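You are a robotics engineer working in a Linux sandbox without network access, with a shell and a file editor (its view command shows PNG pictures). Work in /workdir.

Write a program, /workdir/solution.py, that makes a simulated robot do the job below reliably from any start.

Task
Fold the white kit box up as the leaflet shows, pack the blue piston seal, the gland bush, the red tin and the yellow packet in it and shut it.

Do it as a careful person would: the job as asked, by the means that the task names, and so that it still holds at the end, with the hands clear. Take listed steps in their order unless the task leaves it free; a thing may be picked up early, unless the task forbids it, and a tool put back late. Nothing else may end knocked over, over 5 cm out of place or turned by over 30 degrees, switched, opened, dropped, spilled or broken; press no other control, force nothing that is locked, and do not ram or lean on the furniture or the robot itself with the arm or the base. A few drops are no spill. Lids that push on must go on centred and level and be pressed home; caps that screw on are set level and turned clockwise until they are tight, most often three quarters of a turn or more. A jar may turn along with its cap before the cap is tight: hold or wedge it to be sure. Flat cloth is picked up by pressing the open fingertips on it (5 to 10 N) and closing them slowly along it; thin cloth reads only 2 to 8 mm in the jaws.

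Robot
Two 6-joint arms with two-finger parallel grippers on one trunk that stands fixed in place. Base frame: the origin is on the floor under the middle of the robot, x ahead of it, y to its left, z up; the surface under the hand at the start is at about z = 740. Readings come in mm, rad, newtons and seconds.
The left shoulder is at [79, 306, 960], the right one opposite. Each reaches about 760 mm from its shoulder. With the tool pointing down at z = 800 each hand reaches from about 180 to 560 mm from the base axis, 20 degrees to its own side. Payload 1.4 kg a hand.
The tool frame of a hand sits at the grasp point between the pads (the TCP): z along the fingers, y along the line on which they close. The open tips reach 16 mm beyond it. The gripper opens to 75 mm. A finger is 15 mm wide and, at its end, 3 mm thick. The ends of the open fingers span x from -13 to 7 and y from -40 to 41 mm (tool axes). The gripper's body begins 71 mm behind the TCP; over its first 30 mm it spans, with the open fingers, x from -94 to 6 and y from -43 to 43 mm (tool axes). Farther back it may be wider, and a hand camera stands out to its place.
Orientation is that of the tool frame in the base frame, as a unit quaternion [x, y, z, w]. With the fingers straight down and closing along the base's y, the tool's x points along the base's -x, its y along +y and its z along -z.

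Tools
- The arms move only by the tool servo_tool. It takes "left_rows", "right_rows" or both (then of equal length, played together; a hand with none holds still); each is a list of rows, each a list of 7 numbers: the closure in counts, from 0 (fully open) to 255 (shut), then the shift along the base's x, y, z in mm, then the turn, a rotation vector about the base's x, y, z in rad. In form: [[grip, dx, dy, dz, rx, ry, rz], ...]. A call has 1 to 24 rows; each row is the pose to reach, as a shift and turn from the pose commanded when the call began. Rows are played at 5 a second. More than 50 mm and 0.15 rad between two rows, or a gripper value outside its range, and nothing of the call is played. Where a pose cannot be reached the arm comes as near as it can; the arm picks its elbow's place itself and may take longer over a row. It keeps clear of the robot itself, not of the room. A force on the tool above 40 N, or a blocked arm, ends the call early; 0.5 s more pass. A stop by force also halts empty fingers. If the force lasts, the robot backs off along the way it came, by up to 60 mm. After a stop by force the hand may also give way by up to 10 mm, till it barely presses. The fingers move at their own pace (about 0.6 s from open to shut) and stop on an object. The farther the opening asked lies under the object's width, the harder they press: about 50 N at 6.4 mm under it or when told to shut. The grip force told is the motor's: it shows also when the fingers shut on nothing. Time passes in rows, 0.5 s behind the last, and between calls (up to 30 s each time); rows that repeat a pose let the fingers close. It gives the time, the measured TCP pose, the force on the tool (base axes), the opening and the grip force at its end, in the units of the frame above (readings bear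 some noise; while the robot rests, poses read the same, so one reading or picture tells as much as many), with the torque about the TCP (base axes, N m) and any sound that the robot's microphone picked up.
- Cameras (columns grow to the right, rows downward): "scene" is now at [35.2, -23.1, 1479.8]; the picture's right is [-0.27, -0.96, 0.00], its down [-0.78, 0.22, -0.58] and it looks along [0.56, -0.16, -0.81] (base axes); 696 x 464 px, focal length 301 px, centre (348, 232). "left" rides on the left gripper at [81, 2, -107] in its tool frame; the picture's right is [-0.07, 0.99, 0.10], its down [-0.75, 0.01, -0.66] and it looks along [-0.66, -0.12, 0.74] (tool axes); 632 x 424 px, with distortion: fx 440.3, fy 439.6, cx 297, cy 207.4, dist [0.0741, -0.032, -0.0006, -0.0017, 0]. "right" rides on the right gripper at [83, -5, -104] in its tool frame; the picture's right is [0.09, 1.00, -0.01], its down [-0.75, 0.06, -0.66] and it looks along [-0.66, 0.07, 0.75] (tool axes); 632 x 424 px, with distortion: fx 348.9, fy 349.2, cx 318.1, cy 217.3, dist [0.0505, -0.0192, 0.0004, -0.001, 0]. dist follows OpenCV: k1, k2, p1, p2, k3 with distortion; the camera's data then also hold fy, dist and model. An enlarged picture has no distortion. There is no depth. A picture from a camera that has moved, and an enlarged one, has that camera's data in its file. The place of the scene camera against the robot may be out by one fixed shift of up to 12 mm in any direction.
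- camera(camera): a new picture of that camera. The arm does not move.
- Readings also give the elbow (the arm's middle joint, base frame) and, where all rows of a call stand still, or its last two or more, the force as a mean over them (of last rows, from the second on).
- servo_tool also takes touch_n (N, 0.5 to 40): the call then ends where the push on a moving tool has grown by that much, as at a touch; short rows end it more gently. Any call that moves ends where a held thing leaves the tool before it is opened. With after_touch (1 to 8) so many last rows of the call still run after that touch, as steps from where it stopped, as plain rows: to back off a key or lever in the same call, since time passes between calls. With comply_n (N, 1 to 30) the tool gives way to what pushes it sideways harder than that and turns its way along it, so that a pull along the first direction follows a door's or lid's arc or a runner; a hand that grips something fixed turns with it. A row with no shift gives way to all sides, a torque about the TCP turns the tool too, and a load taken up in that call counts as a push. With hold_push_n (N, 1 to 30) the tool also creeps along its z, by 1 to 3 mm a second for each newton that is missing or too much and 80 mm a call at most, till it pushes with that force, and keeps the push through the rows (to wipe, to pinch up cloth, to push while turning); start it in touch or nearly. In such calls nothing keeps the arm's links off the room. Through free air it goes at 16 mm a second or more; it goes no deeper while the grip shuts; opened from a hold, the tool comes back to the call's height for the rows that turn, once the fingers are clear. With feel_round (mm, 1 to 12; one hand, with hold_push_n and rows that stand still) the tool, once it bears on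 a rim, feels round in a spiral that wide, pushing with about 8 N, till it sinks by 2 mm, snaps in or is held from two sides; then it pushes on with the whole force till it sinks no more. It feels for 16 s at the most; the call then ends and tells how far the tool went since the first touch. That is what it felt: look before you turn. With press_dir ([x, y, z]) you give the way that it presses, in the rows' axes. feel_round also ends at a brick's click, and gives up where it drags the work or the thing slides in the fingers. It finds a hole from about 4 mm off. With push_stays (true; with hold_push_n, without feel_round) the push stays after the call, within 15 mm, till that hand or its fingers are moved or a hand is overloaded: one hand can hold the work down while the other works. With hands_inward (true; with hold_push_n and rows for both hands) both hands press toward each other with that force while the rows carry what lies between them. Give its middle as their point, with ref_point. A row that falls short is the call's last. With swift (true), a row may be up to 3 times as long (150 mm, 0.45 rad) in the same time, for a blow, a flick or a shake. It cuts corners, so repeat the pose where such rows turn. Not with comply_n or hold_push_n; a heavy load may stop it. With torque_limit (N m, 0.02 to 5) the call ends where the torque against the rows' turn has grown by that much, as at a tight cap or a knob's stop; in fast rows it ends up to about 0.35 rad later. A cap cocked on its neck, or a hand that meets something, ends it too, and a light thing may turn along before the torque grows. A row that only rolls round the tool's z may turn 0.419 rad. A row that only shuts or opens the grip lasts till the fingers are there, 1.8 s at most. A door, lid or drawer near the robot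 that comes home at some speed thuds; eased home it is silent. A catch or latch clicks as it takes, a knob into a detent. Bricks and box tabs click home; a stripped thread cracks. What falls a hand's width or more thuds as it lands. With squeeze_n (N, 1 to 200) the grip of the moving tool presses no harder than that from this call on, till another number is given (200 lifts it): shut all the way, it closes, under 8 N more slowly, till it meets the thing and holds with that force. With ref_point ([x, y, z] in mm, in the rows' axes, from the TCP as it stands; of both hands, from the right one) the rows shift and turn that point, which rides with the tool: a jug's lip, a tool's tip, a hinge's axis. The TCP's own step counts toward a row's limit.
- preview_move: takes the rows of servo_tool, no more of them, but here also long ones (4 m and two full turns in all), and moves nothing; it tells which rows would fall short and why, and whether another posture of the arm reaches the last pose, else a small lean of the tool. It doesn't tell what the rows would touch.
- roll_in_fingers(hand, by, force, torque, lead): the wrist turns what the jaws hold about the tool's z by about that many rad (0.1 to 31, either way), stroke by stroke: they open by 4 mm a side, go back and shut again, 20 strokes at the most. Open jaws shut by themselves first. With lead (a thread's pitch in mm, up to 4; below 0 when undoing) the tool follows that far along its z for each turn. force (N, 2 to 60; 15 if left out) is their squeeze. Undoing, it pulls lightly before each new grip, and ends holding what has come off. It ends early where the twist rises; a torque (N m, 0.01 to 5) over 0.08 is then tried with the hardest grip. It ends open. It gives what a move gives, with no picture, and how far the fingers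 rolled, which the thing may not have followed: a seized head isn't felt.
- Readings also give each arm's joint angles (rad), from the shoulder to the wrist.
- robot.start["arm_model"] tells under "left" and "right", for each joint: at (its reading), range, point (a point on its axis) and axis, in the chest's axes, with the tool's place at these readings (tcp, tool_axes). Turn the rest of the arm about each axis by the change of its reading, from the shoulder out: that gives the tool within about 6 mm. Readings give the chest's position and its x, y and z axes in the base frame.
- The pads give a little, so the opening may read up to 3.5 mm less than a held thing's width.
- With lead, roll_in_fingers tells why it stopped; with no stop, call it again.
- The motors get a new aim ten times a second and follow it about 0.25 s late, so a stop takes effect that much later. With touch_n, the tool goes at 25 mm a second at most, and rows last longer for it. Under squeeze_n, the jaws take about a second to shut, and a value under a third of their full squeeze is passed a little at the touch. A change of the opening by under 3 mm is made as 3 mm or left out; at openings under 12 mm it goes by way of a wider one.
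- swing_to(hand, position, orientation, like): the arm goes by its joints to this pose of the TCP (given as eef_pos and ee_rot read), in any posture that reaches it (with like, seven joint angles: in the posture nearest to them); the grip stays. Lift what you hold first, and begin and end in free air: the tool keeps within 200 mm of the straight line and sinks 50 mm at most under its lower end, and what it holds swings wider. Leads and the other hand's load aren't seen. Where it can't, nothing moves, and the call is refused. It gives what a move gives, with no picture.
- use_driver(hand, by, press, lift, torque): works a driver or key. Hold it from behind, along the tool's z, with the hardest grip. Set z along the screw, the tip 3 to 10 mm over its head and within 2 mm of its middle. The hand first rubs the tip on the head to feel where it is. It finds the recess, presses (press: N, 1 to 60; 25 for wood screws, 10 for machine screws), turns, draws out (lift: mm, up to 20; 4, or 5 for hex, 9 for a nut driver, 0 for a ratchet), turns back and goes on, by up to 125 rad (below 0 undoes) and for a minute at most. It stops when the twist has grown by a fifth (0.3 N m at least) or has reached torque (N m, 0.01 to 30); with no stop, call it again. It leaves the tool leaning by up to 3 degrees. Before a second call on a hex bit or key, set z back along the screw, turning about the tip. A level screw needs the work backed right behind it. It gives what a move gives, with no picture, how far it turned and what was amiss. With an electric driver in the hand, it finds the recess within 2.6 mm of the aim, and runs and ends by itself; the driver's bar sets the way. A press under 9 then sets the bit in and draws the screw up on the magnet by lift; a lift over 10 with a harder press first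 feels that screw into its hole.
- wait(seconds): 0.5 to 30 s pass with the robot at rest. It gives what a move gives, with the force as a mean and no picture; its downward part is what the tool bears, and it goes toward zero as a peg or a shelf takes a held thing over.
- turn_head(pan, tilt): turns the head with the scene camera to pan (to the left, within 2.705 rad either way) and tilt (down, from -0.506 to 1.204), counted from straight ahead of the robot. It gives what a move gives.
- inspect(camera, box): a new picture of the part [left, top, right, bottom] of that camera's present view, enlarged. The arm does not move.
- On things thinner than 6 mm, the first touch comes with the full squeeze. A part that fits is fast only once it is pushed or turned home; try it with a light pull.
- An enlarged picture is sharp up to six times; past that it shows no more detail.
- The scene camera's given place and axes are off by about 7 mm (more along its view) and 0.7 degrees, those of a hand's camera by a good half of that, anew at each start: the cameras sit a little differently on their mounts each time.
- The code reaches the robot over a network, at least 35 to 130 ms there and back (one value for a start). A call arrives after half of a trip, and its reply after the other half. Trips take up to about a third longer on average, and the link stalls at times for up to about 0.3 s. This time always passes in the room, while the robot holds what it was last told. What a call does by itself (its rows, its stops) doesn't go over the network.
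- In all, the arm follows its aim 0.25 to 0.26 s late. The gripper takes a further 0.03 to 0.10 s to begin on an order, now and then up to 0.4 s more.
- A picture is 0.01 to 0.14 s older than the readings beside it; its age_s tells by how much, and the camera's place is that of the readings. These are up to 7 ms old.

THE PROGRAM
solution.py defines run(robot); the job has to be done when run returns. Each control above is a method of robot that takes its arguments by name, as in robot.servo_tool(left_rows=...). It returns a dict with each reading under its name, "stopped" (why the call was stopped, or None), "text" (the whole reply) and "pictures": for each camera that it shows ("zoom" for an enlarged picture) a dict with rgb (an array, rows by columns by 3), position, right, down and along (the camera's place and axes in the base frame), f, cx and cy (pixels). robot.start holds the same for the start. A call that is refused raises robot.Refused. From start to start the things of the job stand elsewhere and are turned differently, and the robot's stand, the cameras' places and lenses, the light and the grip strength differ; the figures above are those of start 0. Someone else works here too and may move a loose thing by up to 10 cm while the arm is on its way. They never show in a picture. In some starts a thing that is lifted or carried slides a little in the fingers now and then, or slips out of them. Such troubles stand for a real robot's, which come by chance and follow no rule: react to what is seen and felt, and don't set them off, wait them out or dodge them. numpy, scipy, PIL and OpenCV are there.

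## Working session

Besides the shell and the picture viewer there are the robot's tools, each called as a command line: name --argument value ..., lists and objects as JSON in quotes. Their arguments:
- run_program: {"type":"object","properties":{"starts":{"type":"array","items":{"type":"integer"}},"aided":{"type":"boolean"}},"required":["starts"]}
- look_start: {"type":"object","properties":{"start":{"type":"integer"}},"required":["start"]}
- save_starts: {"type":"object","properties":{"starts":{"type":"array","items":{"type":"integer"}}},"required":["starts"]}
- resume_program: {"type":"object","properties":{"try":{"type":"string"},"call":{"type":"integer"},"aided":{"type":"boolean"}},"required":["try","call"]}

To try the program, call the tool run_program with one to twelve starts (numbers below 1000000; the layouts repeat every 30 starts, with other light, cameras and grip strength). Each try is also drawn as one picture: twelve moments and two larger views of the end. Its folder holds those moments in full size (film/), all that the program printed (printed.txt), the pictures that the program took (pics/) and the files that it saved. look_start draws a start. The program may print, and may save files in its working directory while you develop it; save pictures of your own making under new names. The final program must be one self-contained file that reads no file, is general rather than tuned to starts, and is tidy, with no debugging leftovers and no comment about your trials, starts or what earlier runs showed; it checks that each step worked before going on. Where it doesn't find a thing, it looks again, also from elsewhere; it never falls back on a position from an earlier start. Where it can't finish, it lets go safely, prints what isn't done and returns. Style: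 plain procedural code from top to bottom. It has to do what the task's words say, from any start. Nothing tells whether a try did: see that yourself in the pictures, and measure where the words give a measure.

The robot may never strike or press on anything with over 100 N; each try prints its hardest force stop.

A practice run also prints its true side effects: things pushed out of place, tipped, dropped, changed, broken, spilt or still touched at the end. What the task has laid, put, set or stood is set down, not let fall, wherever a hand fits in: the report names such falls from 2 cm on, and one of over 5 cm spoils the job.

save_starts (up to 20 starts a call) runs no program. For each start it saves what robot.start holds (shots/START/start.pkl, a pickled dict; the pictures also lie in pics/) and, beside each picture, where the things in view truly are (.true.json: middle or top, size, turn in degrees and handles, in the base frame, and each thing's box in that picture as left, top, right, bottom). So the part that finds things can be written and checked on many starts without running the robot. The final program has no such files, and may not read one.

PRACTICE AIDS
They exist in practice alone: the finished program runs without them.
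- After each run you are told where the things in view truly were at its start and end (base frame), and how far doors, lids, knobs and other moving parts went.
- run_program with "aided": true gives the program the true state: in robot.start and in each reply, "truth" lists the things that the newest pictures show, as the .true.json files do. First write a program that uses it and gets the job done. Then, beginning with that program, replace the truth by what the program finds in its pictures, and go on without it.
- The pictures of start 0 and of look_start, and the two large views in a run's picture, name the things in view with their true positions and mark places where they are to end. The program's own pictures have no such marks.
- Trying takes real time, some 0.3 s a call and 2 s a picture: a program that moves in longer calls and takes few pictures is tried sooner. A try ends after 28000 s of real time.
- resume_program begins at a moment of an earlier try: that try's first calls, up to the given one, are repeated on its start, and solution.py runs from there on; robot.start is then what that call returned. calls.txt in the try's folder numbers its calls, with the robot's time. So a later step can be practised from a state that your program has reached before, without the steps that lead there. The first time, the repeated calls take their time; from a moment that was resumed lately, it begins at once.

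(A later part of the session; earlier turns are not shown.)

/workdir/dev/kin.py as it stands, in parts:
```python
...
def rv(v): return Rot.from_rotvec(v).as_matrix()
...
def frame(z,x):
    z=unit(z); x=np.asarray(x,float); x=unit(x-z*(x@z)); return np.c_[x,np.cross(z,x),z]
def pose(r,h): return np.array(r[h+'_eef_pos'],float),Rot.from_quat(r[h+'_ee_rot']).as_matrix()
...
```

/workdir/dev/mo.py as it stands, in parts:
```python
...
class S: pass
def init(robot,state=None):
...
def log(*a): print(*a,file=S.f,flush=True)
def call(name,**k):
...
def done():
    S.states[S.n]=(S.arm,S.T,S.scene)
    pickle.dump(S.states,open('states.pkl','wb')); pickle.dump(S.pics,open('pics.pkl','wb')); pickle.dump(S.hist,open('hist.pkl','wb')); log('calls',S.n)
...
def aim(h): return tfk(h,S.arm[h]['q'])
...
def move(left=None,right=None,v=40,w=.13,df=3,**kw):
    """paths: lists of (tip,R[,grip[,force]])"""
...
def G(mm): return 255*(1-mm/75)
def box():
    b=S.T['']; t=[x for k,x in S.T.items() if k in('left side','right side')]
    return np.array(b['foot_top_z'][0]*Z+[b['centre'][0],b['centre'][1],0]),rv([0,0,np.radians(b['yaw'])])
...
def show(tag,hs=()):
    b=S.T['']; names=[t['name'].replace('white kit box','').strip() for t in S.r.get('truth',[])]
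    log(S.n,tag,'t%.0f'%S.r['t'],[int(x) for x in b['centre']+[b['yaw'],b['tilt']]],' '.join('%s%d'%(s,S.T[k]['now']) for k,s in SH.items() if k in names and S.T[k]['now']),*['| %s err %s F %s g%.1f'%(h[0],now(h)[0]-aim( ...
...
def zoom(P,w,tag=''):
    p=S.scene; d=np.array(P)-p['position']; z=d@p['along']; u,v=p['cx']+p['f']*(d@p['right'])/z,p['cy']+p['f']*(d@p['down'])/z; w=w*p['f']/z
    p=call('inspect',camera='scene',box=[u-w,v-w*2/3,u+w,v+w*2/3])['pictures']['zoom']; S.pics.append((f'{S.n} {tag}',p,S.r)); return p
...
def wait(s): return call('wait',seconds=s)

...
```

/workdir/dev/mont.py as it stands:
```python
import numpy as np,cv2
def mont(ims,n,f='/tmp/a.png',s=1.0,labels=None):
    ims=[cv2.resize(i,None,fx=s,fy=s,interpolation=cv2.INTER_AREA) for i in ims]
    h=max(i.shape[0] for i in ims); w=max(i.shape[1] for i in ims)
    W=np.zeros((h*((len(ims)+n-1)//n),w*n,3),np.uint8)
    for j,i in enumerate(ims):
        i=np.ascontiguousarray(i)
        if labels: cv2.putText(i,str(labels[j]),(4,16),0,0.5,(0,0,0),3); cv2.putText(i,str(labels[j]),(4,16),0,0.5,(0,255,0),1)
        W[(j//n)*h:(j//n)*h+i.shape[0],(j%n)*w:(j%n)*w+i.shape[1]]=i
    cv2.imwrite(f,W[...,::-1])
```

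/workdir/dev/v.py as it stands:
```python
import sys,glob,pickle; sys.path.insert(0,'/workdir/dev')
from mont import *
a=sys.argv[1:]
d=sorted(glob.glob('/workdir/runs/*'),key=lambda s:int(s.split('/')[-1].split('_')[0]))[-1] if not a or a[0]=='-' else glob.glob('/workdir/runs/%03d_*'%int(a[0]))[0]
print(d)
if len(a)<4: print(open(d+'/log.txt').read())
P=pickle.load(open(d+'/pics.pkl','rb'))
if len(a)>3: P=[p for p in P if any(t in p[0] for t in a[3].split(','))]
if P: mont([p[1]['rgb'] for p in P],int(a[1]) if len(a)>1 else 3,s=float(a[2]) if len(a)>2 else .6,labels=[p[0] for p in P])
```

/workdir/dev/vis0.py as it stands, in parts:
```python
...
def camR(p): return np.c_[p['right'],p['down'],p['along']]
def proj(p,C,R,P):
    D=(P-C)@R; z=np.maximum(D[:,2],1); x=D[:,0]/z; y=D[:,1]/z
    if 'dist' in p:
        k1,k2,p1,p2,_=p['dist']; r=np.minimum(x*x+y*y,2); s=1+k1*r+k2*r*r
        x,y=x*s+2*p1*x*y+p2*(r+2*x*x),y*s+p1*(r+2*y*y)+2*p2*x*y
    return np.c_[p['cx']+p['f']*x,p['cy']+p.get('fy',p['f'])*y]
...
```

resume_program --try "006_start16" --call 3 --aided true

```text
start 16: the program ran to its end; ended at 19 s after 11 calls; force stops 0; side effects: sk box is still touched; picture: runs/010_start16/film.png
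truly, at the start (base frame, mm): white kit box middle [361.0, 7.0, 735.0], turned -92.0 degrees; blue piston seal middle [283.0, 229.0, 742.0], turned 62.0 degrees; white kit box inside top [363.0, 7.0, 737.0], turned -92.0 degrees; gland bush middle [517.0, 226.0, 742.0], turned -103.0 degrees; red tin middle [344.0, -291.0, 743.0], turned -123.0 degrees; yellow packet middle [295.0, -184.0, 743.0], turned -99.0 degrees; white kit box left front ear middle [266.0, 120.0, 735.0], turned to -0.0 degrees (shut 90.0, open 0.0); white kit box right side middle [357.0, -102.0, 735.0], turned to 0.0 degrees (shut 90.0, open 0.0); white kit box left side middle [365.0, 116.0, 735.0], turned to 0.0 degrees (shut 90.0, open 0.0); white kit box right front ear middle [257.0, -98.0, 735.0], turned to -0.0 degrees (shut 90.0, open 0.0); white kit box front wall middle [264.0, 11.0, 735.0], turned to -0.0 degrees (shut 90.0, open 0.0); white kit box wall top middle [238.0, 12.0, 735.0], turned to -0.0 degrees (shut 90.0, open 0.0); white kit box right back ear middle [453.0, -106.0, 735.0], turned to 0.0 degrees (shut 90.0, open 0.0); white kit box inner wall middle [213.0, 13.0, 735.0], turned to 0.0 degrees (shut 90.0, open 0.0); white kit box left back ear middle [461.0, 112.0, 735.0], turned to 0.0 degrees (shut 90.0, open 0.0); white kit box back wall middle [458.0, 3.0, 735.0], turned to -0.0 degrees (shut 90.0, open 0.0)
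truly, at the end (base frame, mm): white kit box middle [361.0, 7.0, 735.0], turned -92.0 degrees; blue piston seal middle [283.0, 229.0, 742.0], turned 62.0 degrees; white kit box inside top [363.0, 7.0, 737.0], turned -92.0 degrees; gland bush middle [517.0, 226.0, 742.0], turned -103.0 degrees; red tin middle [344.0, -291.0, 743.0], turned -123.0 degrees; yellow packet middle [295.0, -184.0, 743.0], turned -99.0 degrees; white kit box left side middle [365.0, 116.0, 735.0], turned to 0.1 degrees (shut 90.0, open 0.0); white kit box right side middle [357.0, -102.0, 735.0], turned to 0.0 degrees (shut 90.0, open 0.0); white kit box front wall middle [264.0, 11.0, 735.0], turned to 0.0 degrees (shut 90.0, open 0.0); white kit box back wall middle [458.0, 3.0, 735.0], turned to 0.0 degrees (shut 90.0, open 0.0); white kit box left back ear middle [461.0, 112.0, 735.0], turned to 0.0 degrees (shut 90.0, open 0.0); white kit box left front ear middle [266.0, 120.0, 735.0], turned to 0.0 degrees (shut 90.0, open 0.0); white kit box wall top middle [238.0, 12.0, 735.0], turned to -0.0 degrees (shut 90.0, open 0.0); white kit box right front ear middle [257.0, -98.0, 735.0], turned to 0.0 degrees (shut 90.0, open 0.0); white kit box right back ear middle [453.0, -106.0, 735.0], turned to 0.0 degrees (shut 90.0, open 0.0); white kit box inner wall middle [213.0, 13.0, 735.0], turned to -0.0 degrees (shut 90.0, open 0.0)
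truly, parts that move: white kit box left front ear turns from 90 (shut) to 0 (open) degrees: -0 at the start, -0 to -0 on the way, 0 at the end; white kit box right side turns from 90 (shut) to 0 (open) degrees: 0 at the start, 0 to 0 on the way, 0 at the end; white kit box left side turns from 90 (shut) to 0 (open) degrees: 0 at the start, 0 to 7.3 on the way, 0.1 at the end; white kit box right front ear turns from 90 (shut) to 0 (open) degrees: -0 at the start, -0 to -0 on the way, 0 at the end; white kit box front wall turns from 90 (shut) to 0 (open) degrees: -0 at the start, -0 to -0 on the way, 0 at the end; white kit box wall top turns from 90 (shut) to 0 (open) degrees: -0 at the start, -0 to -0 on the way, -0 at the end; white kit box right back ear turns from 90 (shut) to 0 (open) degrees: 0 at the start, 0 to 0 on the way, 0 at the end; white kit box inner wall turns from 90 (shut) to 0 (open) degrees: 0 at the start, 0 to 0 on the way, -0 at the end
```

```bash
cd /workdir; python3 dev/v.py - 3 .5| cut -c1-230
```

```text
/workdir/runs/010_start16
4 press t6 [361, 7, 735, -92, 0]  | r err [-9.2 -7.  -4.3] F [-1.2  0.  24.1] g0.0
5 free t8 [361, 7, 735, -92, 0]  | l err [-1.9 -0.1  0.2] F [-2.1  0.9 -0.4] g29.9
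6 push t10 [361, 7, 735, -92, 0]  | l err [ 0.3 -4.5  1.3] F [-2.6  8.5  1.5] g30.7
7    up 0 t11 [361, 7, 735, -92, 0] L1 | l err [ 0.5 -4.9  2.7] F [-0.8  8.6  0. ] g30.7
8    up 8 t12 [361, 7, 735, -92, 0] L7 | l err [ 1.  -4.8  1.3] F [ 0.9  7.8 -2.3] g30.7
9    up 16 t14 [361, 7, 735, -92, 0] L0 | l err [  2.5 -40.4  20. ] F [ 0.   0.2 -1.5] g29.9
10    up 24 t15 [361, 7, 735, -92, 0] L0 | l err [  4.2 -40.7  18.2] F [-0.1  0.7 -1.5] g29.9
11    up 32 t17 [361, 7, 735, -92, 0] L0 | l err [  3.8 -39.   14.3] F [ 0.7  0.  -0.4] g29.9
12    up 45 t18 [361, 7, 735, -92, 0] L0 | l err [  1.5 -32.2   5.9] F [ 0.2 -0.3 -0.9] g29.9
calls 14
```

View /tmp/a.png

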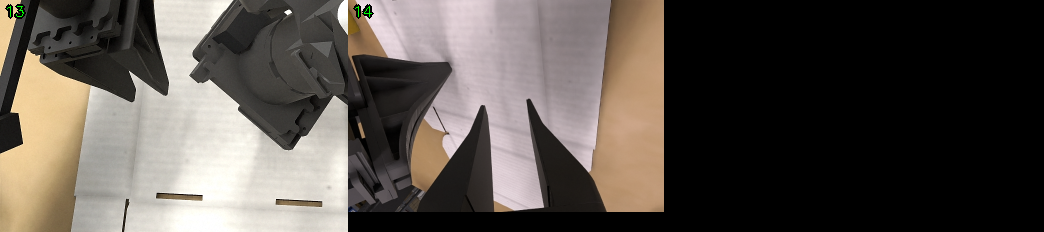

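```bash
cd /workdir; cat >> dev/mo.py <<'E'
def hzoom(h,pt,w,tag=''):
    from vis0 import proj,camR
    if 'cam' not in S.arm[h]:
        p=call('camera',camera=h)['pictures'][h]; t,R=pose(S.r,h); S.arm[h]['cam']=({k:v for k,v in p.items() if k!='rgb'},(p['position']-t)@R+{'left':[5.8,5.6,-1.5],'right':[4.5,-.5,-3.5]}[h],R.T@camR(p))
    u,v=proj(*S.arm[h]['cam'],np.array([pt],float))[0]
    p=call('inspect',camera=h,box=[u-w,v-w*2/3,u+w,v+w*2/3])['pictures']['zoom']; S.pics.append((f'{S.n} {tag}',p,S.r)); return p
E
cat > solution.py <<'E'
import sys; sys.path.insert(0,'/workdir/dev')
from mo import *
def run(robot):
    init(robot,('010_start16',4))
    try: go()
    finally: done()
def go():
    c,B=box(); W=lambda *p:c+B@np.array(p,float)
    for tilt in [25,10,0,40]:
        t=np.radians(tilt)
        RL=frame(B@[np.sin(t),0,-np.cos(t)],B@[0,-1,0]); o=RL@[0,-15,0]; g=G(30)
        move(left=(W(-145,0,25)+o,RL,g))
        move(left=[(W(-138,0,0)+o,RL),(W(-132,0,0)+o,RL,g,-1*Z),(W(-132,0,0)+o,RL,g,B@[2,0,-4]),(W(-131,0,0)+o,RL,g,B@[10,0,-4])],v=6); show(f'push {tilt}',['left'])
        hzoom('left',[3,15,14],53,f'{tilt}')
        for a in [4,8,12]:
            t=np.radians(a); n=np.array([np.sin(t),0,np.cos(t)]); u=np.array([-np.cos(t),0,np.sin(t)])
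            move(left=(W(-86.5,0,-1)+B@u*44.5+o,RL,g,B@(-10*u+3*n)),v=2); show('   up %d'%a,['left']); log(S.T['left side']['now'])
            wait(3); log(S.T['left side']['now'])
            hzoom('left',[3,15,14],53,f"{tilt} {S.T['left side']['now']}")
        move(left=(W(-150,0,15)+o,RL,g)); show('rel')
E
```

```text
(no output)
```

resume_program --try "010_start16" --call 4 --aided true

```text
start 16: the program ran to its end; ended at 85 s after 53 calls; force stops 0; side effects: sk box is still touched; picture: runs/011_start16/film.png
truly, at the start (base frame, mm): white kit box middle [361.0, 7.0, 735.0], turned -92.0 degrees; blue piston seal middle [283.0, 229.0, 742.0], turned 62.0 degrees; white kit box inside top [363.0, 7.0, 737.0], turned -92.0 degrees; gland bush middle [517.0, 226.0, 742.0], turned -103.0 degrees; red tin middle [344.0, -291.0, 743.0], turned -123.0 degrees; yellow packet middle [295.0, -184.0, 743.0], turned -99.0 degrees; white kit box left front ear middle [266.0, 120.0, 735.0], turned to -0.0 degrees (shut 90.0, open 0.0); white kit box right side middle [357.0, -102.0, 735.0], turned to 0.0 degrees (shut 90.0, open 0.0); white kit box left side middle [365.0, 116.0, 735.0], turned to 0.0 degrees (shut 90.0, open 0.0); white kit box right front ear middle [257.0, -98.0, 735.0], turned to -0.0 degrees (shut 90.0, open 0.0); white kit box front wall middle [264.0, 11.0, 735.0], turned to -0.0 degrees (shut 90.0, open 0.0); white kit box wall top middle [238.0, 12.0, 735.0], turned to -0.0 degrees (shut 90.0, open 0.0); white kit box right back ear middle [453.0, -106.0, 735.0], turned to 0.0 degrees (shut 90.0, open 0.0); white kit box inner wall middle [213.0, 13.0, 735.0], turned to 0.0 degrees (shut 90.0, open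 0.0); white kit box left back ear middle [461.0, 112.0, 735.0], turned to 0.0 degrees (shut 90.0, open 0.0); white kit box back wall middle [458.0, 3.0, 735.0], turned to -0.0 degrees (shut 90.0, open 0.0)
truly, at the end (base frame, mm): white kit box middle [361.0, 5.0, 735.0], turned -92.0 degrees; blue piston seal middle [283.0, 229.0, 742.0], turned 62.0 degrees; white kit box inside top [363.0, 5.0, 737.0], turned -92.0 degrees; gland bush middle [517.0, 226.0, 742.0], turned -103.0 degrees; red tin middle [344.0, -291.0, 743.0], turned -123.0 degrees; yellow packet middle [295.0, -184.0, 743.0], turned -99.0 degrees; white kit box left side middle [366.0, 114.0, 735.0], turned to -0.0 degrees (shut 90.0, open 0.0); white kit box right side middle [357.0, -104.0, 735.0], turned to 0.0 degrees (shut 90.0, open 0.0); white kit box front wall middle [264.0, 9.0, 735.0], turned to 0.0 degrees (shut 90.0, open 0.0); white kit box back wall middle [458.0, 1.0, 735.0], turned to 0.0 degrees (shut 90.0, open 0.0); white kit box left front ear middle [267.0, 118.0, 735.0], turned to 0.1 degrees (shut 90.0, open 0.0); white kit box left back ear middle [462.0, 110.0, 735.0], turned to 0.1 degrees (shut 90.0, open 0.0); white kit box wall top middle [239.0, 10.0, 735.0], turned to -0.0 degrees (shut 90.0, open 0.0); white kit box right front ear middle [257.0, -100.0, 735.0], turned to 0.0 degrees (shut 90.0, open 0.0); white kit box right back ear middle [453.0, -108.0, 735.0], turned to 0.1 degrees (shut 90.0, open 0.0); white kit box inner wall middle [213.0, 11.0, 735.0], turned to -0.0 degrees (shut 90.0, open 0.0)
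truly, parts that move: white kit box left front ear turns from 90 (shut) to 0 (open) degrees: -0 at the start, -0 to 0.1 on the way, 0.1 at the end; white kit box right side turns from 90 (shut) to 0 (open) degrees: 0 at the start, 0 to 0 on the way, 0 at the end; white kit box left side turns from 90 (shut) to 0 (open) degrees: 0 at the start, 0 to 10.6 on the way, -0 at the end; white kit box right front ear turns from 90 (shut) to 0 (open) degrees: -0 at the start, -0 to -0 on the way, 0 at the end; white kit box front wall turns from 90 (shut) to 0 (open) degrees: -0 at the start, -0 to -0 on the way, 0 at the end; white kit box wall top turns from 90 (shut) to 0 (open) degrees: -0 at the start, -0 to -0 on the way, -0 at the end; white kit box right back ear turns from 90 (shut) to 0 (open) degrees: 0 at the start, 0 to 0.1 on the way, 0.1 at the end; white kit box inner wall turns from 90 (shut) to 0 (open) degrees: 0 at the start, 0 to 0 on the way, -0 at the end
```

```bash
cd /workdir; python3 dev/v.py - 4 .5| cut -c1-230 | paste -s | sed 's/\t\([0-9]* \)/\n\1/g'
```

```text
/workdir/runs/011_start16
6 push 25 t10 [361, 7, 735, -92, 0] LB0 | l err [ 0.3 -4.3 -0.5] F [-0.9 10.4  6. ] g30.4
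9    up 4 t12 [361, 7, 735, -92, 0] L1 LB0 | l err [ 0.5 -4.7 -0.2] F [-0.3  8.4 -1.5] g30.7	1.6	1.9
12    up 8 t16 [361, 7, 735, -92, 0] L6 LB0 | l err [ 1.  -4.8  0.8] F [ 1.8  8.1 -2.2] g30.7	6.8	6.8
15    up 12 t21 [361, 6, 735, -92, 0] L10 LB0 | l err [ 0.8 -4.8  0.5] F [ 2.6  9.4 -1.4] g30.7	10.6	10.6
18 rel t26 [361, 6, 735, -92, 0] LB0
20 push 10 t30 [361, 6, 735, -92, 0] LB0 | l err [-0.1 -5.7 -0.6] F [-1.4  9.8  4.6] g30.7
22    up 4 t31 [361, 6, 735, -92, 0] L1 LB0 | l err [ 0.4 -6.1 -0.8] F [ 2.3  8.5 -1.8] g31.0	1.6	1.6
25    up 8 t36 [361, 6, 735, -92, 0] L7 LB0 | l err [ 0.2 -6.1  0.8] F [ 1.1  9.3 -2.3] g30.7	7.6	7.6
28    up 12 t41 [361, 6, 735, -92, 0] L9 LB0 | l err [ 0.5 -5.6 -1.1] F [ 0.4  9.4 -2.4] g30.7	9.3	9.3
31 rel t46 [361, 6, 735, -92, 0] LB0
33 push 0 t50 [361, 6, 735, -92, 0] LB0 | l err [ 1.9 -6.5  0.7] F [-1.7  9.1  4.7] g30.7
35    up 4 t51 [361, 6, 735, -92, 0] LB0 | l err [ 10.4 -56.5  11.8] F [ 2.2 -0.2 -2.2] g29.9	-0.0	-0.0
38    up 8 t56 [361, 6, 735, -92, 0] LB0 | l err [ 13.9 -60.7  14.5] F [ 0.9 -0.3 -2. ] g29.9	-0.0	-0.0
41    up 12 t60 [361, 6, 735, -92, 0] LB0 | l err [ 13.9 -60.6  12. ] F [ 1.1  0.6 -2.1] g29.9	0.0	0.0
44 rel t65 [361, 6, 735, -92, 0] LB0
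46 push 40 t70 [361, 5, 735, -92, 0] LF0 LB0 RB0 | l err [-4.4 -5.5  1.1] F [-0.5  7.3  2.9] g30.2
48    up 4 t71 [361, 5, 735, -92, 0] L1 LF0 LB0 RB0 | l err [-3.6 -6.4  1.8] F [ 0.9  9.4 -0.7] g30.7	1.0	1.4
51    up 8 t76 [361, 5, 735, -92, 0] L5 LF0 LB0 RB0 | l err [-3.7 -6.1  1.9] F [ 1.6  7.7 -1.9] g30.4	5.2	5.3
54    up 12 t80 [361, 5, 735, -92, 0] L8 LF0 LB0 RB0 | l err [-3.8 -6.1  1. ] F [ 1.8  7.  -2. ] g30.4	8.3	8.3
57 rel t85 [361, 5, 735, -92, 0] LF0 LB0 RB0	calls 57	
```

View /tmp/a.png

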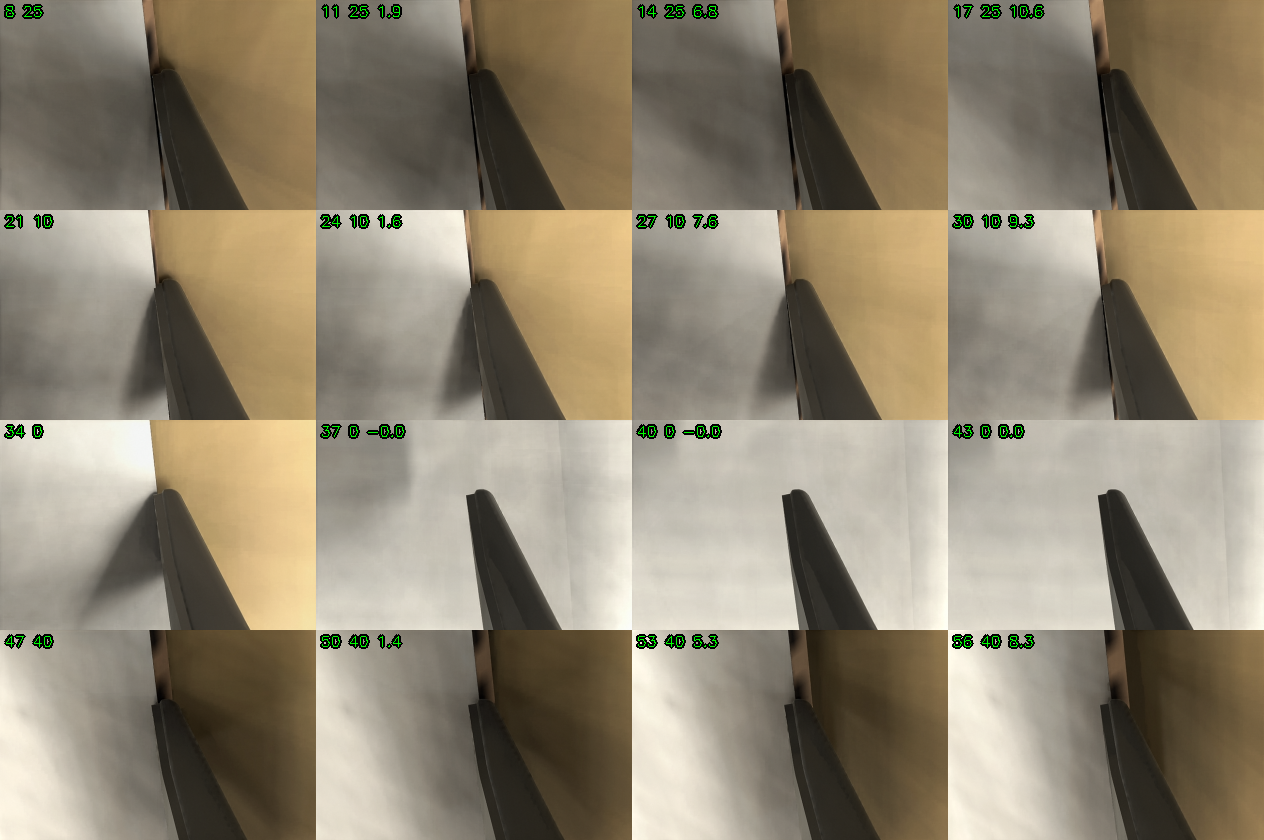

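```bash
cd /workdir; cat > solution.py <<'E'
import sys; sys.path.insert(0,'/workdir/dev')
from mo import *
def run(robot):
    init(robot,('010_start16',4))
    try: go()
    finally: done()
def lift(name,hinge,out,L,tilt,N,Ft,xs,mode='open'):
    c,B=box(); W=lambda *p:c+B@np.array(p,float)
    out=B@out; t=np.radians(tilt)
    RL=frame(-out*np.sin(t)-Z*np.cos(t),B@xs); o=-15*RL[:,1]*np.sign(RL[:,1]@out); g=G(30); H=W(*hinge)
    if mode=='shut': o=out*3; g=255
    if mode=='edge': o=RL@[-6,0,0]; g=255
    if mode=='back': o=RL@[6,0,0]; g=255
    move(left=(H+out*(L+12)+20*Z+o,RL,g))
    move(left=[(H+out*(L+6)+o,RL),(H+out*L+o,RL,g,-Z),(H+out*L+o,RL,g,-2*out-5*Z),(H+out*L+o,RL,g,-N*out-5*Z)],v=6)
    res=[]
    for aa in [[0,4,8],[12],[16],[20,25],[30,35,40]]:
        P=[]
        for a in np.radians(aa):
            Q=rv(np.cross(out,Z)*a); P.append((H+Q@out*L+o,RL,g,Q@(-N*out+Ft*Z*min(1,a/.2))))
        move(left=P,v=2); res.append(S.T[name]['now'])
        if res[-1]<1.5: break
    log(name,mode,tilt,N,res)
    if res[-1]>15: show('held',['left'])
    move(left=(H+out*(L+20)+40*Z+o,RL,g))
    if res[-1]>15: show('rel')
    return res[-1]>15
def go():
    for mode,tilt,N in [('open',10,4),('open',10,7),('open',10,11),('open',18,4),('open',18,7),('open',18,14),('shut',15,8),('shut',25,8),('shut',25,14),('back',35,8),('back',45,8)]:
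        if lift('left side',[-86.5,0,0],[-1,0,0],44.5,tilt,N,2,[0,-1,0] if mode!='back' else [-1,0,0],mode): break
    else:
      for mode,tilt,N in [('open',12,3),('open',12,6),('open',20,3),('open',20,6),('open',12,10)]:
        if lift('left front ear',[-104,-70.8,0],[0,-1,0],57.5,tilt,N,.5,[-1,0,0],mode): break
E
```

```text
(no output)
```

resume_program --try "010_start16" --call 4 --aided true

```text
start 16: the program ran to its end; ended at 35 s after 20 calls; force stops 0; side effects: sk box is still touched; picture: runs/012_start16/film.png
truly, at the start (base frame, mm): white kit box middle [361.0, 7.0, 735.0], turned -92.0 degrees; blue piston seal middle [283.0, 229.0, 742.0], turned 62.0 degrees; white kit box inside top [363.0, 7.0, 737.0], turned -92.0 degrees; gland bush middle [517.0, 226.0, 742.0], turned -103.0 degrees; red tin middle [344.0, -291.0, 743.0], turned -123.0 degrees; yellow packet middle [295.0, -184.0, 743.0], turned -99.0 degrees; white kit box left front ear middle [266.0, 120.0, 735.0], turned to -0.0 degrees (shut 90.0, open 0.0); white kit box right side middle [357.0, -102.0, 735.0], turned to 0.0 degrees (shut 90.0, open 0.0); white kit box left side middle [365.0, 116.0, 735.0], turned to 0.0 degrees (shut 90.0, open 0.0); white kit box right front ear middle [257.0, -98.0, 735.0], turned to -0.0 degrees (shut 90.0, open 0.0); white kit box front wall middle [264.0, 11.0, 735.0], turned to -0.0 degrees (shut 90.0, open 0.0); white kit box wall top middle [238.0, 12.0, 735.0], turned to -0.0 degrees (shut 90.0, open 0.0); white kit box right back ear middle [453.0, -106.0, 735.0], turned to 0.0 degrees (shut 90.0, open 0.0); white kit box inner wall middle [213.0, 13.0, 735.0], turned to 0.0 degrees (shut 90.0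, open 0.0); white kit box left back ear middle [461.0, 112.0, 735.0], turned to 0.0 degrees (shut 90.0, open 0.0); white kit box back wall middle [458.0, 3.0, 735.0], turned to -0.0 degrees (shut 90.0, open 0.0)
truly, at the end (base frame, mm): white kit box middle [361.0, 5.0, 735.0], turned -92.0 degrees; blue piston seal middle [283.0, 229.0, 742.0], turned 62.0 degrees; white kit box inside top [363.0, 5.0, 737.0], turned -92.0 degrees; gland bush middle [517.0, 226.0, 742.0], turned -103.0 degrees; red tin middle [344.0, -291.0, 743.0], turned -123.0 degrees; yellow packet middle [295.0, -184.0, 743.0], turned -99.0 degrees; white kit box left side middle [366.0, 114.0, 735.0], turned to 0.7 degrees (shut 90.0, open 0.0); white kit box right side middle [357.0, -104.0, 735.0], turned to 0.0 degrees (shut 90.0, open 0.0); white kit box front wall middle [264.0, 9.0, 735.0], turned to 0.0 degrees (shut 90.0, open 0.0); white kit box back wall middle [458.0, 1.0, 735.0], turned to 0.0 degrees (shut 90.0, open 0.0); white kit box left front ear middle [267.0, 118.0, 735.0], turned to 0.0 degrees (shut 90.0, open 0.0); white kit box left back ear middle [462.0, 110.0, 735.0], turned to 0.0 degrees (shut 90.0, open 0.0); white kit box wall top middle [239.0, 10.0, 735.0], turned to -0.0 degrees (shut 90.0, open 0.0); white kit box right front ear middle [257.0, -100.0, 735.0], turned to 0.0 degrees (shut 90.0, open 0.0); white kit box right back ear middle [453.0, -108.0, 735.0], turned to 0.0 degrees (shut 90.0, open 0.0); white kit box inner wall middle [213.0, 11.0, 735.0], turned to -0.0 degrees (shut 90.0, open 0.0)
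truly, parts that move: white kit box left front ear turns from 90 (shut) to 0 (open) degrees: -0 at the start, -0 to -0 on the way, 0 at the end; white kit box right side turns from 90 (shut) to 0 (open) degrees: 0 at the start, 0 to 0 on the way, 0 at the end; white kit box left side turns from 90 (shut) to 0 (open) degrees: 0 at the start, 0 to 16.4 on the way, 0.7 at the end; white kit box right front ear turns from 90 (shut) to 0 (open) degrees: -0 at the start, -0 to -0 on the way, 0 at the end; white kit box front wall turns from 90 (shut) to 0 (open) degrees: -0 at the start, -0 to -0 on the way, 0 at the end; white kit box wall top turns from 90 (shut) to 0 (open) degrees: -0 at the start, -0 to -0 on the way, -0 at the end; white kit box right back ear turns from 90 (shut) to 0 (open) degrees: 0 at the start, 0 to 0 on the way, 0 at the end; white kit box inner wall turns from 90 (shut) to 0 (open) degrees: 0 at the start, 0 to 0 on the way, -0 at the end
```

```bash
cd /workdir; python3 dev/v.py - 4 .5| cut -c1-230
```

```text
/workdir/runs/012_start16
left side open 10 4 [6.2, 0.5]
left side open 10 7 [5.8, 8.9, 10.3, 0.0]
left side open 10 11 [4.6, 8.0, 9.7, 13.4, 16.4]
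23 held t33 [361, 5, 735, -92, 0] L16 | l err [ -0.6   2.  -16.2] F [ 0.1  9.7 -4.6] g30.7
24 rel t34 [361, 5, 735, -92, 0] L0
calls 24
```

```bash
cd /workdir; python3 - <<'E'
s=open('solution.py').read()
s=s[:s.index('def go')]+'''def go():
    for mode,tilt,N in [('open',12,13),('open',18,13),('open',12,17)]:
        if lift('left side',[-86.5,0,0],[-1,0,0],44.5,tilt,N,6.5,[0,-1,0],mode): break
    else: return
    c,B=box(); W=lambda *p:c+B@np.array(p,float); t=np.radians(30)
    RL=frame(B@[np.sin(t),0,-np.cos(t)],B@[0,-1,0])
    for a in [60,90,110,130,150,170]:
        move(left=[(W(-145,0,60),RL,255),(W(-145,0,3),RL),(W(-125,0,3),RL)])
        arc=[(W(-86.5-34*np.cos(t)-5*np.sin(t),0,1+34*np.sin(t)-5*np.cos(t)),RL,None,B@[4*np.sin(t),0,4*np.cos(t)]) for t in np.radians(np.linspace(25,a,8))]
        move(left=arc,v=10); show('a%d'%a,['left'])
        zoom(W(-60,0,0),150)
        move(left=(aim('left')[0]+B@[-50,0,40],RL),v=10); show('rel')
        wait(5); show('5s'); 
        if a==130: wait(30); show('30s')
'''
s=s.replace("res.append(S.T[name]['now'])","res.append(S.T[name]['now']); show('  ',['left'])")
open('solution.py','w').write(s)
E
```

```text
(no output)
```

resume_program --try "010_start16" --call 4 --aided true

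```text
start 16: the program ran to its end; ended at 122 s after 39 calls; force stops 0; side effects: sk box is still touched; picture: runs/013_start16/film.png
truly, at the start (base frame, mm): white kit box middle [361.0, 7.0, 735.0], turned -92.0 degrees; blue piston seal middle [283.0, 229.0, 742.0], turned 62.0 degrees; white kit box inside top [363.0, 7.0, 737.0], turned -92.0 degrees; gland bush middle [517.0, 226.0, 742.0], turned -103.0 degrees; red tin middle [344.0, -291.0, 743.0], turned -123.0 degrees; yellow packet middle [295.0, -184.0, 743.0], turned -99.0 degrees; white kit box left front ear middle [266.0, 120.0, 735.0], turned to -0.0 degrees (shut 90.0, open 0.0); white kit box right side middle [357.0, -102.0, 735.0], turned to 0.0 degrees (shut 90.0, open 0.0); white kit box left side middle [365.0, 116.0, 735.0], turned to 0.0 degrees (shut 90.0, open 0.0); white kit box right front ear middle [257.0, -98.0, 735.0], turned to -0.0 degrees (shut 90.0, open 0.0); white kit box front wall middle [264.0, 11.0, 735.0], turned to -0.0 degrees (shut 90.0, open 0.0); white kit box wall top middle [238.0, 12.0, 735.0], turned to -0.0 degrees (shut 90.0, open 0.0); white kit box right back ear middle [453.0, -106.0, 735.0], turned to 0.0 degrees (shut 90.0, open 0.0); white kit box inner wall middle [213.0, 13.0, 735.0], turned to 0.0 degrees (shut 90.0, open 0.0); white kit box left back ear middle [461.0, 112.0, 735.0], turned to 0.0 degrees (shut 90.0, open 0.0); white kit box back wall middle [458.0, 3.0, 735.0], turned to -0.0 degrees (shut 90.0, open 0.0)
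truly, at the end (base frame, mm): white kit box middle [362.0, 5.0, 735.0], turned -93.0 degrees; blue piston seal middle [283.0, 229.0, 742.0], turned 62.0 degrees; white kit box inside top [363.0, 5.0, 737.0], turned -93.0 degrees; gland bush middle [517.0, 226.0, 742.0], turned -103.0 degrees; red tin middle [344.0, -291.0, 743.0], turned -123.0 degrees; yellow packet middle [295.0, -184.0, 743.0], turned -99.0 degrees; white kit box left side middle [366.0, 97.0, 757.0], turned to 75.5 degrees (shut 90.0, open 0.0); white kit box right side middle [357.0, -104.0, 735.0], turned to 0.0 degrees (shut 90.0, open 0.0); white kit box front wall middle [265.0, 10.0, 735.0], turned to -0.0 degrees (shut 90.0, open 0.0); white kit box back wall middle [458.0, 1.0, 735.0], turned to 0.0 degrees (shut 90.0, open 0.0); white kit box left front ear middle [267.0, 103.0, 757.0], turned to -2.0 degrees (shut 90.0, open 0.0); white kit box left back ear middle [462.0, 94.0, 757.0], turned to -2.0 degrees (shut 90.0, open 0.0); white kit box wall top middle [239.0, 11.0, 735.0], turned to -0.0 degrees (shut 90.0, open 0.0); white kit box right front ear middle [257.0, -99.0, 735.0], turned to -0.0 degrees (shut 90.0, open 0.0); white kit box right back ear middle [453.0, -108.0, 735.0], turned to 0.0 degrees (shut 90.0, open 0.0); white kit box inner wall middle [214.0, 12.0, 735.0], turned to -0.0 degrees (shut 90.0, open 0.0)
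truly, parts that move: white kit box left front ear turns from 90 (shut) to 0 (open) degrees: -0 at the start, -12.7 to -0 on the way, -2 at the end; white kit box right side turns from 90 (shut) to 0 (open) degrees: 0 at the start, 0 to 0 on the way, 0 at the end; white kit box left side turns from 90 (shut) to 0 (open) degrees: 0 at the start, 0 to 141.2 on the way, 75.5 at the end; white kit box right front ear turns from 90 (shut) to 0 (open) degrees: -0 at the start, -0 to -0 on the way, -0 at the end; white kit box front wall turns from 90 (shut) to 0 (open) degrees: -0 at the start, -0 to -0 on the way, -0 at the end; white kit box wall top turns from 90 (shut) to 0 (open) degrees: -0 at the start, -0 to -0 on the way, -0 at the end; white kit box right back ear turns from 90 (shut) to 0 (open) degrees: 0 at the start, 0 to 0 on the way, 0 at the end; white kit box inner wall turns from 90 (shut) to 0 (open) degrees: 0 at the start, 0 to 0 on the way, -0 at the end
```

```bash
cd /workdir; python3 dev/v.py - 3 .5| cut -c1-230
```

```text
/workdir/runs/013_start16
7    t12 [361, 7, 735, -92, 0] L10 | l err [ 1.4 -7.   2.2] F [ 0.4 11.3 -2.5] g31.0
8    t13 [361, 6, 735, -92, 0] L17 | l err [ 1.9 -8.7  4.1] F [-1.6 13.7 -1.7] g31.0
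9    t14 [361, 5, 735, -93, 0] L19 | l err [ 2.  -8.8  3.3] F [-0.3 11.8 -1.7] g31.0
10    t15 [361, 5, 735, -93, 0] L26 | l err [ 2.  -8.3  1.4] F [ 1.4 12.  -1. ] g31.0
11    t17 [361, 5, 735, -93, 0] L46 | l err [  1.8 -10.8   4.1] F [-0.4 12.4  4.4] g31.0
left side open 12 13 [10.1, 17.0, 19.8, 26.3, 46.6]
11 held t17 [361, 5, 735, -93, 0] L46 | l err [  1.8 -10.8   4.1] F [-0.4 12.4  4.4] g31.0
12 rel t19 [361, 5, 735, -93, 0] L19
14 a60 t23 [361, 5, 735, -93, 0] L57 | l err [-4.7 -0.  -0.2] F [ 0.6  3.  -3.2] g0.0
16 rel t25 [361, 5, 735, -93, 0] L26
17 5s t31 [361, 5, 735, -93, 0] L26
19 a90 t34 [361, 5, 735, -93, 0] L73 | l err [-0.6  3.8 -5.1] F [ 0.   6.  -0.9] g0.0
21 rel t36 [361, 5, 735, -93, 0] L35
22 5s t42 [361, 5, 735, -93, 0] L35
24 a110 t46 [361, 5, 735, -93, 0] L94 | l err [-2.4  4.7 -3.5] F [-2.5  5.2  0.3] g0.0
26 rel t48 [361, 5, 735, -93, 0] L46
27 5s t54 [361, 5, 735, -93, 0] L46
29 a130 t58 [361, 5, 735, -93, 0] L116 | l err [ 0.   3.5 -2.7] F [-3.9  4.4  5. ] g0.0
31 rel t60 [361, 5, 735, -93, 0] L58
32 5s t65 [361, 5, 735, -93, 0] L58
33 30s t96 [361, 5, 735, -93, 0] L58
35 a150 t101 [362, 5, 735, -93, 0] L135 LF-1 LB-1 | l err [1.7 1.9 1.2] F [-2.1  4.3  5.2] g0.0
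37 rel t103 [362, 5, 735, -93, 0] L69 LF-1 LB-1
38 5s t109 [362, 5, 735, -93, 0] L69 LF-1 LB-1
40 a170 t114 [362, 5, 735, -93, 0] L140 LF-11 LB-11 | l err [ 2.7  2.  11.5] F [-1.8  4.6 10.4] g0.0
42 rel t116 [362, 5, 735, -93, 0] L75 LF-2 LB-2
43 5s t122 [362, 5, 735, -93, 0] L75 LF-2 LB-2
calls 43
```

```bash
cd /workdir
cat > solution.py <<'E'
import sys; sys.path.insert(0,'/workdir/dev')
from mo import *
def run(robot):
    init(robot,('013_start16',43))
    try: go()
    finally: done()
def go():
    c,B=box(); W=lambda *p:c+B@np.array(p,float)
    RR=aim('right')[1]
    move(right=[(W(10,0,3),RR),(W(10,0,15),RR),(W(50,0,15),RR),(W(50,0,3),RR),(W(50,0,3),RR,255,-14*Z)],v=15); show('press',['right'])
    c,B=box(); t=np.radians(24)
    RL=frame(B@[0,np.sin(t),-np.cos(t)],B@[0,-1,0])
    for e in [-1,1]:
        arc=[(W(-90-37.5+r*np.sin(a),e*(71+r*np.cos(a)),18),RL,0) for a,r in zip(np.radians([-35,-10,15,40,65,90,110]),[50,45,42,42,42,42,42])]
        move(left=[(aim('left')[0]*[1,1,0]+(c[2]+70)*Z,RL,0),(arc[0][0]+50*Z,RL,0)])
        move(left=arc[:4],v=15); show('arc',['left'])
        move(left=arc[4:],v=15); show('arc',['left']); zoom(W(-80,e*60,20),100)
        for g in [45,25,15,8,4]:
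            move(left=(W(-92+g/2,e*52,18),RL,G(g))); show('pinch',['left'])
        zoom(W(-80,e*60,20),100)
        move(left=[(W(-85,e*52,18),RL,G(45)),(W(-85,e*52,75),RL)],v=15); show('rel'); zoom(W(-80,e*60,20),100)
E
```

```text
(no output)
```

resume_program --try "013_start16" --call 43 --aided true

```text
start 16: the program ran to its end; ended at 163 s after 33 calls; force stops 0; side effects: sk box is still touched; picture: runs/014_start16/film.png
truly, at the start (base frame, mm): white kit box middle [361.0, 7.0, 735.0], turned -92.0 degrees; blue piston seal middle [283.0, 229.0, 742.0], turned 62.0 degrees; white kit box inside top [363.0, 7.0, 737.0], turned -92.0 degrees; gland bush middle [517.0, 226.0, 742.0], turned -103.0 degrees; red tin middle [344.0, -291.0, 743.0], turned -123.0 degrees; yellow packet middle [295.0, -184.0, 743.0], turned -99.0 degrees; white kit box left front ear middle [266.0, 120.0, 735.0], turned to -0.0 degrees (shut 90.0, open 0.0); white kit box right side middle [357.0, -102.0, 735.0], turned to 0.0 degrees (shut 90.0, open 0.0); white kit box left side middle [365.0, 116.0, 735.0], turned to 0.0 degrees (shut 90.0, open 0.0); white kit box right front ear middle [257.0, -98.0, 735.0], turned to -0.0 degrees (shut 90.0, open 0.0); white kit box front wall middle [264.0, 11.0, 735.0], turned to -0.0 degrees (shut 90.0, open 0.0); white kit box wall top middle [238.0, 12.0, 735.0], turned to -0.0 degrees (shut 90.0, open 0.0); white kit box right back ear middle [453.0, -106.0, 735.0], turned to 0.0 degrees (shut 90.0, open 0.0); white kit box inner wall middle [213.0, 13.0, 735.0], turned to 0.0 degrees (shut 90.0, open 0.0); white kit box left back ear middle [461.0, 112.0, 735.0], turned to 0.0 degrees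 (shut 90.0, open 0.0); white kit box back wall middle [458.0, 3.0, 735.0], turned to -0.0 degrees (shut 90.0, open 0.0)
truly, at the end (base frame, mm): white kit box middle [362.0, 5.0, 735.0], turned -93.0 degrees; blue piston seal middle [283.0, 229.0, 742.0], turned 62.0 degrees; white kit box inside top [363.0, 5.0, 737.0], turned -93.0 degrees; gland bush middle [517.0, 226.0, 742.0], turned -103.0 degrees; red tin middle [344.0, -291.0, 743.0], turned -123.0 degrees; yellow packet middle [295.0, -184.0, 743.0], turned -99.0 degrees; white kit box right side middle [356.0, -104.0, 735.0], turned to 0.0 degrees (shut 90.0, open 0.0); white kit box left back ear middle [434.0, 71.0, 764.0], turned to 94.2 degrees (shut 90.0, open 0.0); white kit box left side middle [366.0, 98.0, 757.0], turned to 72.9 degrees (shut 90.0, open 0.0); white kit box right front ear middle [257.0, -99.0, 735.0], turned to 0.0 degrees (shut 90.0, open 0.0); white kit box front wall middle [265.0, 10.0, 735.0], turned to 0.0 degrees (shut 90.0, open 0.0); white kit box right back ear middle [453.0, -108.0, 735.0], turned to 0.2 degrees (shut 90.0, open 0.0); white kit box back wall middle [458.0, 1.0, 735.0], turned to 0.0 degrees (shut 90.0, open 0.0); white kit box wall top middle [239.0, 11.0, 735.0], turned to -0.0 degrees (shut 90.0, open 0.0); white kit box inner wall middle [214.0, 12.0, 735.0], turned to -0.0 degrees (shut 90.0, open 0.0); white kit box left front ear middle [267.0, 104.0, 756.0], turned to -2.0 degrees (shut 90.0, open 0.0)
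truly, parts that move: white kit box left front ear turns from 90 (shut) to 0 (open) degrees: -0 at the start, -12.7 to -0 on the way, -2 at the end; white kit box right side turns from 90 (shut) to 0 (open) degrees: 0 at the start, 0 to 0 on the way, 0 at the end; white kit box left side turns from 90 (shut) to 0 (open) degrees: 0 at the start, 0 to 141.2 on the way, 72.9 at the end; white kit box right front ear turns from 90 (shut) to 0 (open) degrees: -0 at the start, -0 to -0 on the way, 0 at the end; white kit box front wall turns from 90 (shut) to 0 (open) degrees: -0 at the start, -0 to -0 on the way, 0 at the end; white kit box wall top turns from 90 (shut) to 0 (open) degrees: -0 at the start, -0 to -0 on the way, -0 at the end; white kit box right back ear turns from 90 (shut) to 0 (open) degrees: 0 at the start, 0 to 0.2 on the way, 0.2 at the end; white kit box inner wall turns from 90 (shut) to 0 (open) degrees: 0 at the start, 0 to 0 on the way, -0 at the end
```

```bash
cd /workdir; python3 dev/v.py - 3 .5| cut -c1-230
```

```text
/workdir/runs/014_start16
44 press t126 [362, 5, 735, -93, 0] L75 LF-2 LB-2 | r err [-6.9 -2.2 -2.1] F [-1.2 -0.1 16.8] g0.0
NOTE 46 left hand out of reach, approached as far as the arm can: row 2 (row 2: the arm would meet the robot's body; short by 10.0 mm and 0.0 rad)
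47 arc t131 [362, 5, 735, -93, 0] L75 LF-2 LB-2 | l err [1.8 0.2 1.1] F [0.3 0.2 0.3] g75.1
NOTE 48 left hand out of reach, approached as far as the arm can: row 1 (row 1: the arm would meet the robot's body; short by 17.0 mm and 0.017 rad)
49 arc t133 [362, 5, 735, -93, 0] L75 LF-2 LB-2 | l err [1.6 1.2 0.9] F [ 0.4 -0.4  0.8] g75.1
NOTE 51 left hand out of reach, approached as far as the arm can: row 1 (row 1: the arm would meet the robot's body; short by 41.0 mm and 0.017 rad)
52 pinch t136 [362, 5, 735, -93, 0] L75 LF-2 LB-2 | l err [ 3.2 -1.3  1.8] F [1.4 0.2 1. ] g65.0
NOTE 53 left hand out of reach, approached as far as the arm can: row 1 (row 1: the arm would meet the robot's body; short by 39.0 mm and 0.017 rad)
54 pinch t138 [362, 5, 735, -93, 0] L75 LF-2 LB-2 | l err [ 1.1 -0.5  0.8] F [-0.5  0.1  0.7] g38.0
NOTE 55 left hand out of reach, approached as far as the arm can: row 1 (row 1: the arm would meet the robot's body; short by 39.0 mm and 0.017 rad)
56 pinch t141 [362, 5, 735, -93, 0] L75 LF-2 LB-2 | l err [ 3.  -3.4  1.7] F [-0.2 -1.4  1.2] g22.0
NOTE 57 left hand out of reach, approached as far as the arm can: row 1 (row 1: the arm would meet the robot's body; short by 41.0 mm and 0.017 rad)
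58 pinch t144 [362, 5, 735, -93, 0] L75 LF-2 LB-2 | l err [-0.7  2.2 -0.1] F [-0.1  0.7  0.8] g13.0
NOTE 59 left hand out of reach, approached as far as the arm can: row 1 (row 1: the arm would meet the robot's body; short by 34.0 mm and 0.017 rad)
60 pinch t146 [362, 5, 735, -93, 0] L75 LF-2 LB-2 | l err [ 2.9 -2.2  1.5] F [0.3 0.4 0.8] g6.1
NOTE 62 left hand out of reach, approached as far as the arm can: row 1 (row 1: the arm would meet the robot's body; short by 19.0 mm and 0.017 rad)
63 rel t149 [362, 5, 735, -93, 0] L75 LF-2 LB-2
66 arc t154 [362, 5, 735, -93, 0] L94 LB26 | l err [13.8 10.4  2.3] F [1.1 3.9 3.6] g74.2
67 arc t156 [362, 5, 735, -93, 0] L92 LB110 | l err [16.8 -3.1  4.8] F [ 3.  -1.  -0.6] g74.5
69 pinch t157 [362, 5, 735, -93, 0] L86 LB116 | l err [12.4 -3.7  4.8] F [-0.7  3.  -0.6] g44.7
70 pinch t158 [362, 5, 735, -93, 0] L90 LB136 | l err [13.3 -5.2  4.5] F [ 2.9 -0.6 -0.7] g24.9
71 pinch t158 [362, 5, 735, -93, 0] L88 LB151 | l err [13.3 -4.4  4.2] F [ 1.8 -1.5 -1.1] g14.8
72 pinch t160 [362, 5, 735, -93, 0] L87 LB165 | l err [12.5 -3.8  3.9] F [ 2.7 -1.5  1. ] g8.4
73 pinch t161 [362, 5, 735, -93, 0] L88 LB172 RB0 | l err [13.  -5.2  3.8] F [ 2.2 -1.6  0.1] g5.2
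75 rel t163 [362, 5, 735, -93, 0] L72 LF-2 LB94 RB0
calls 76
```

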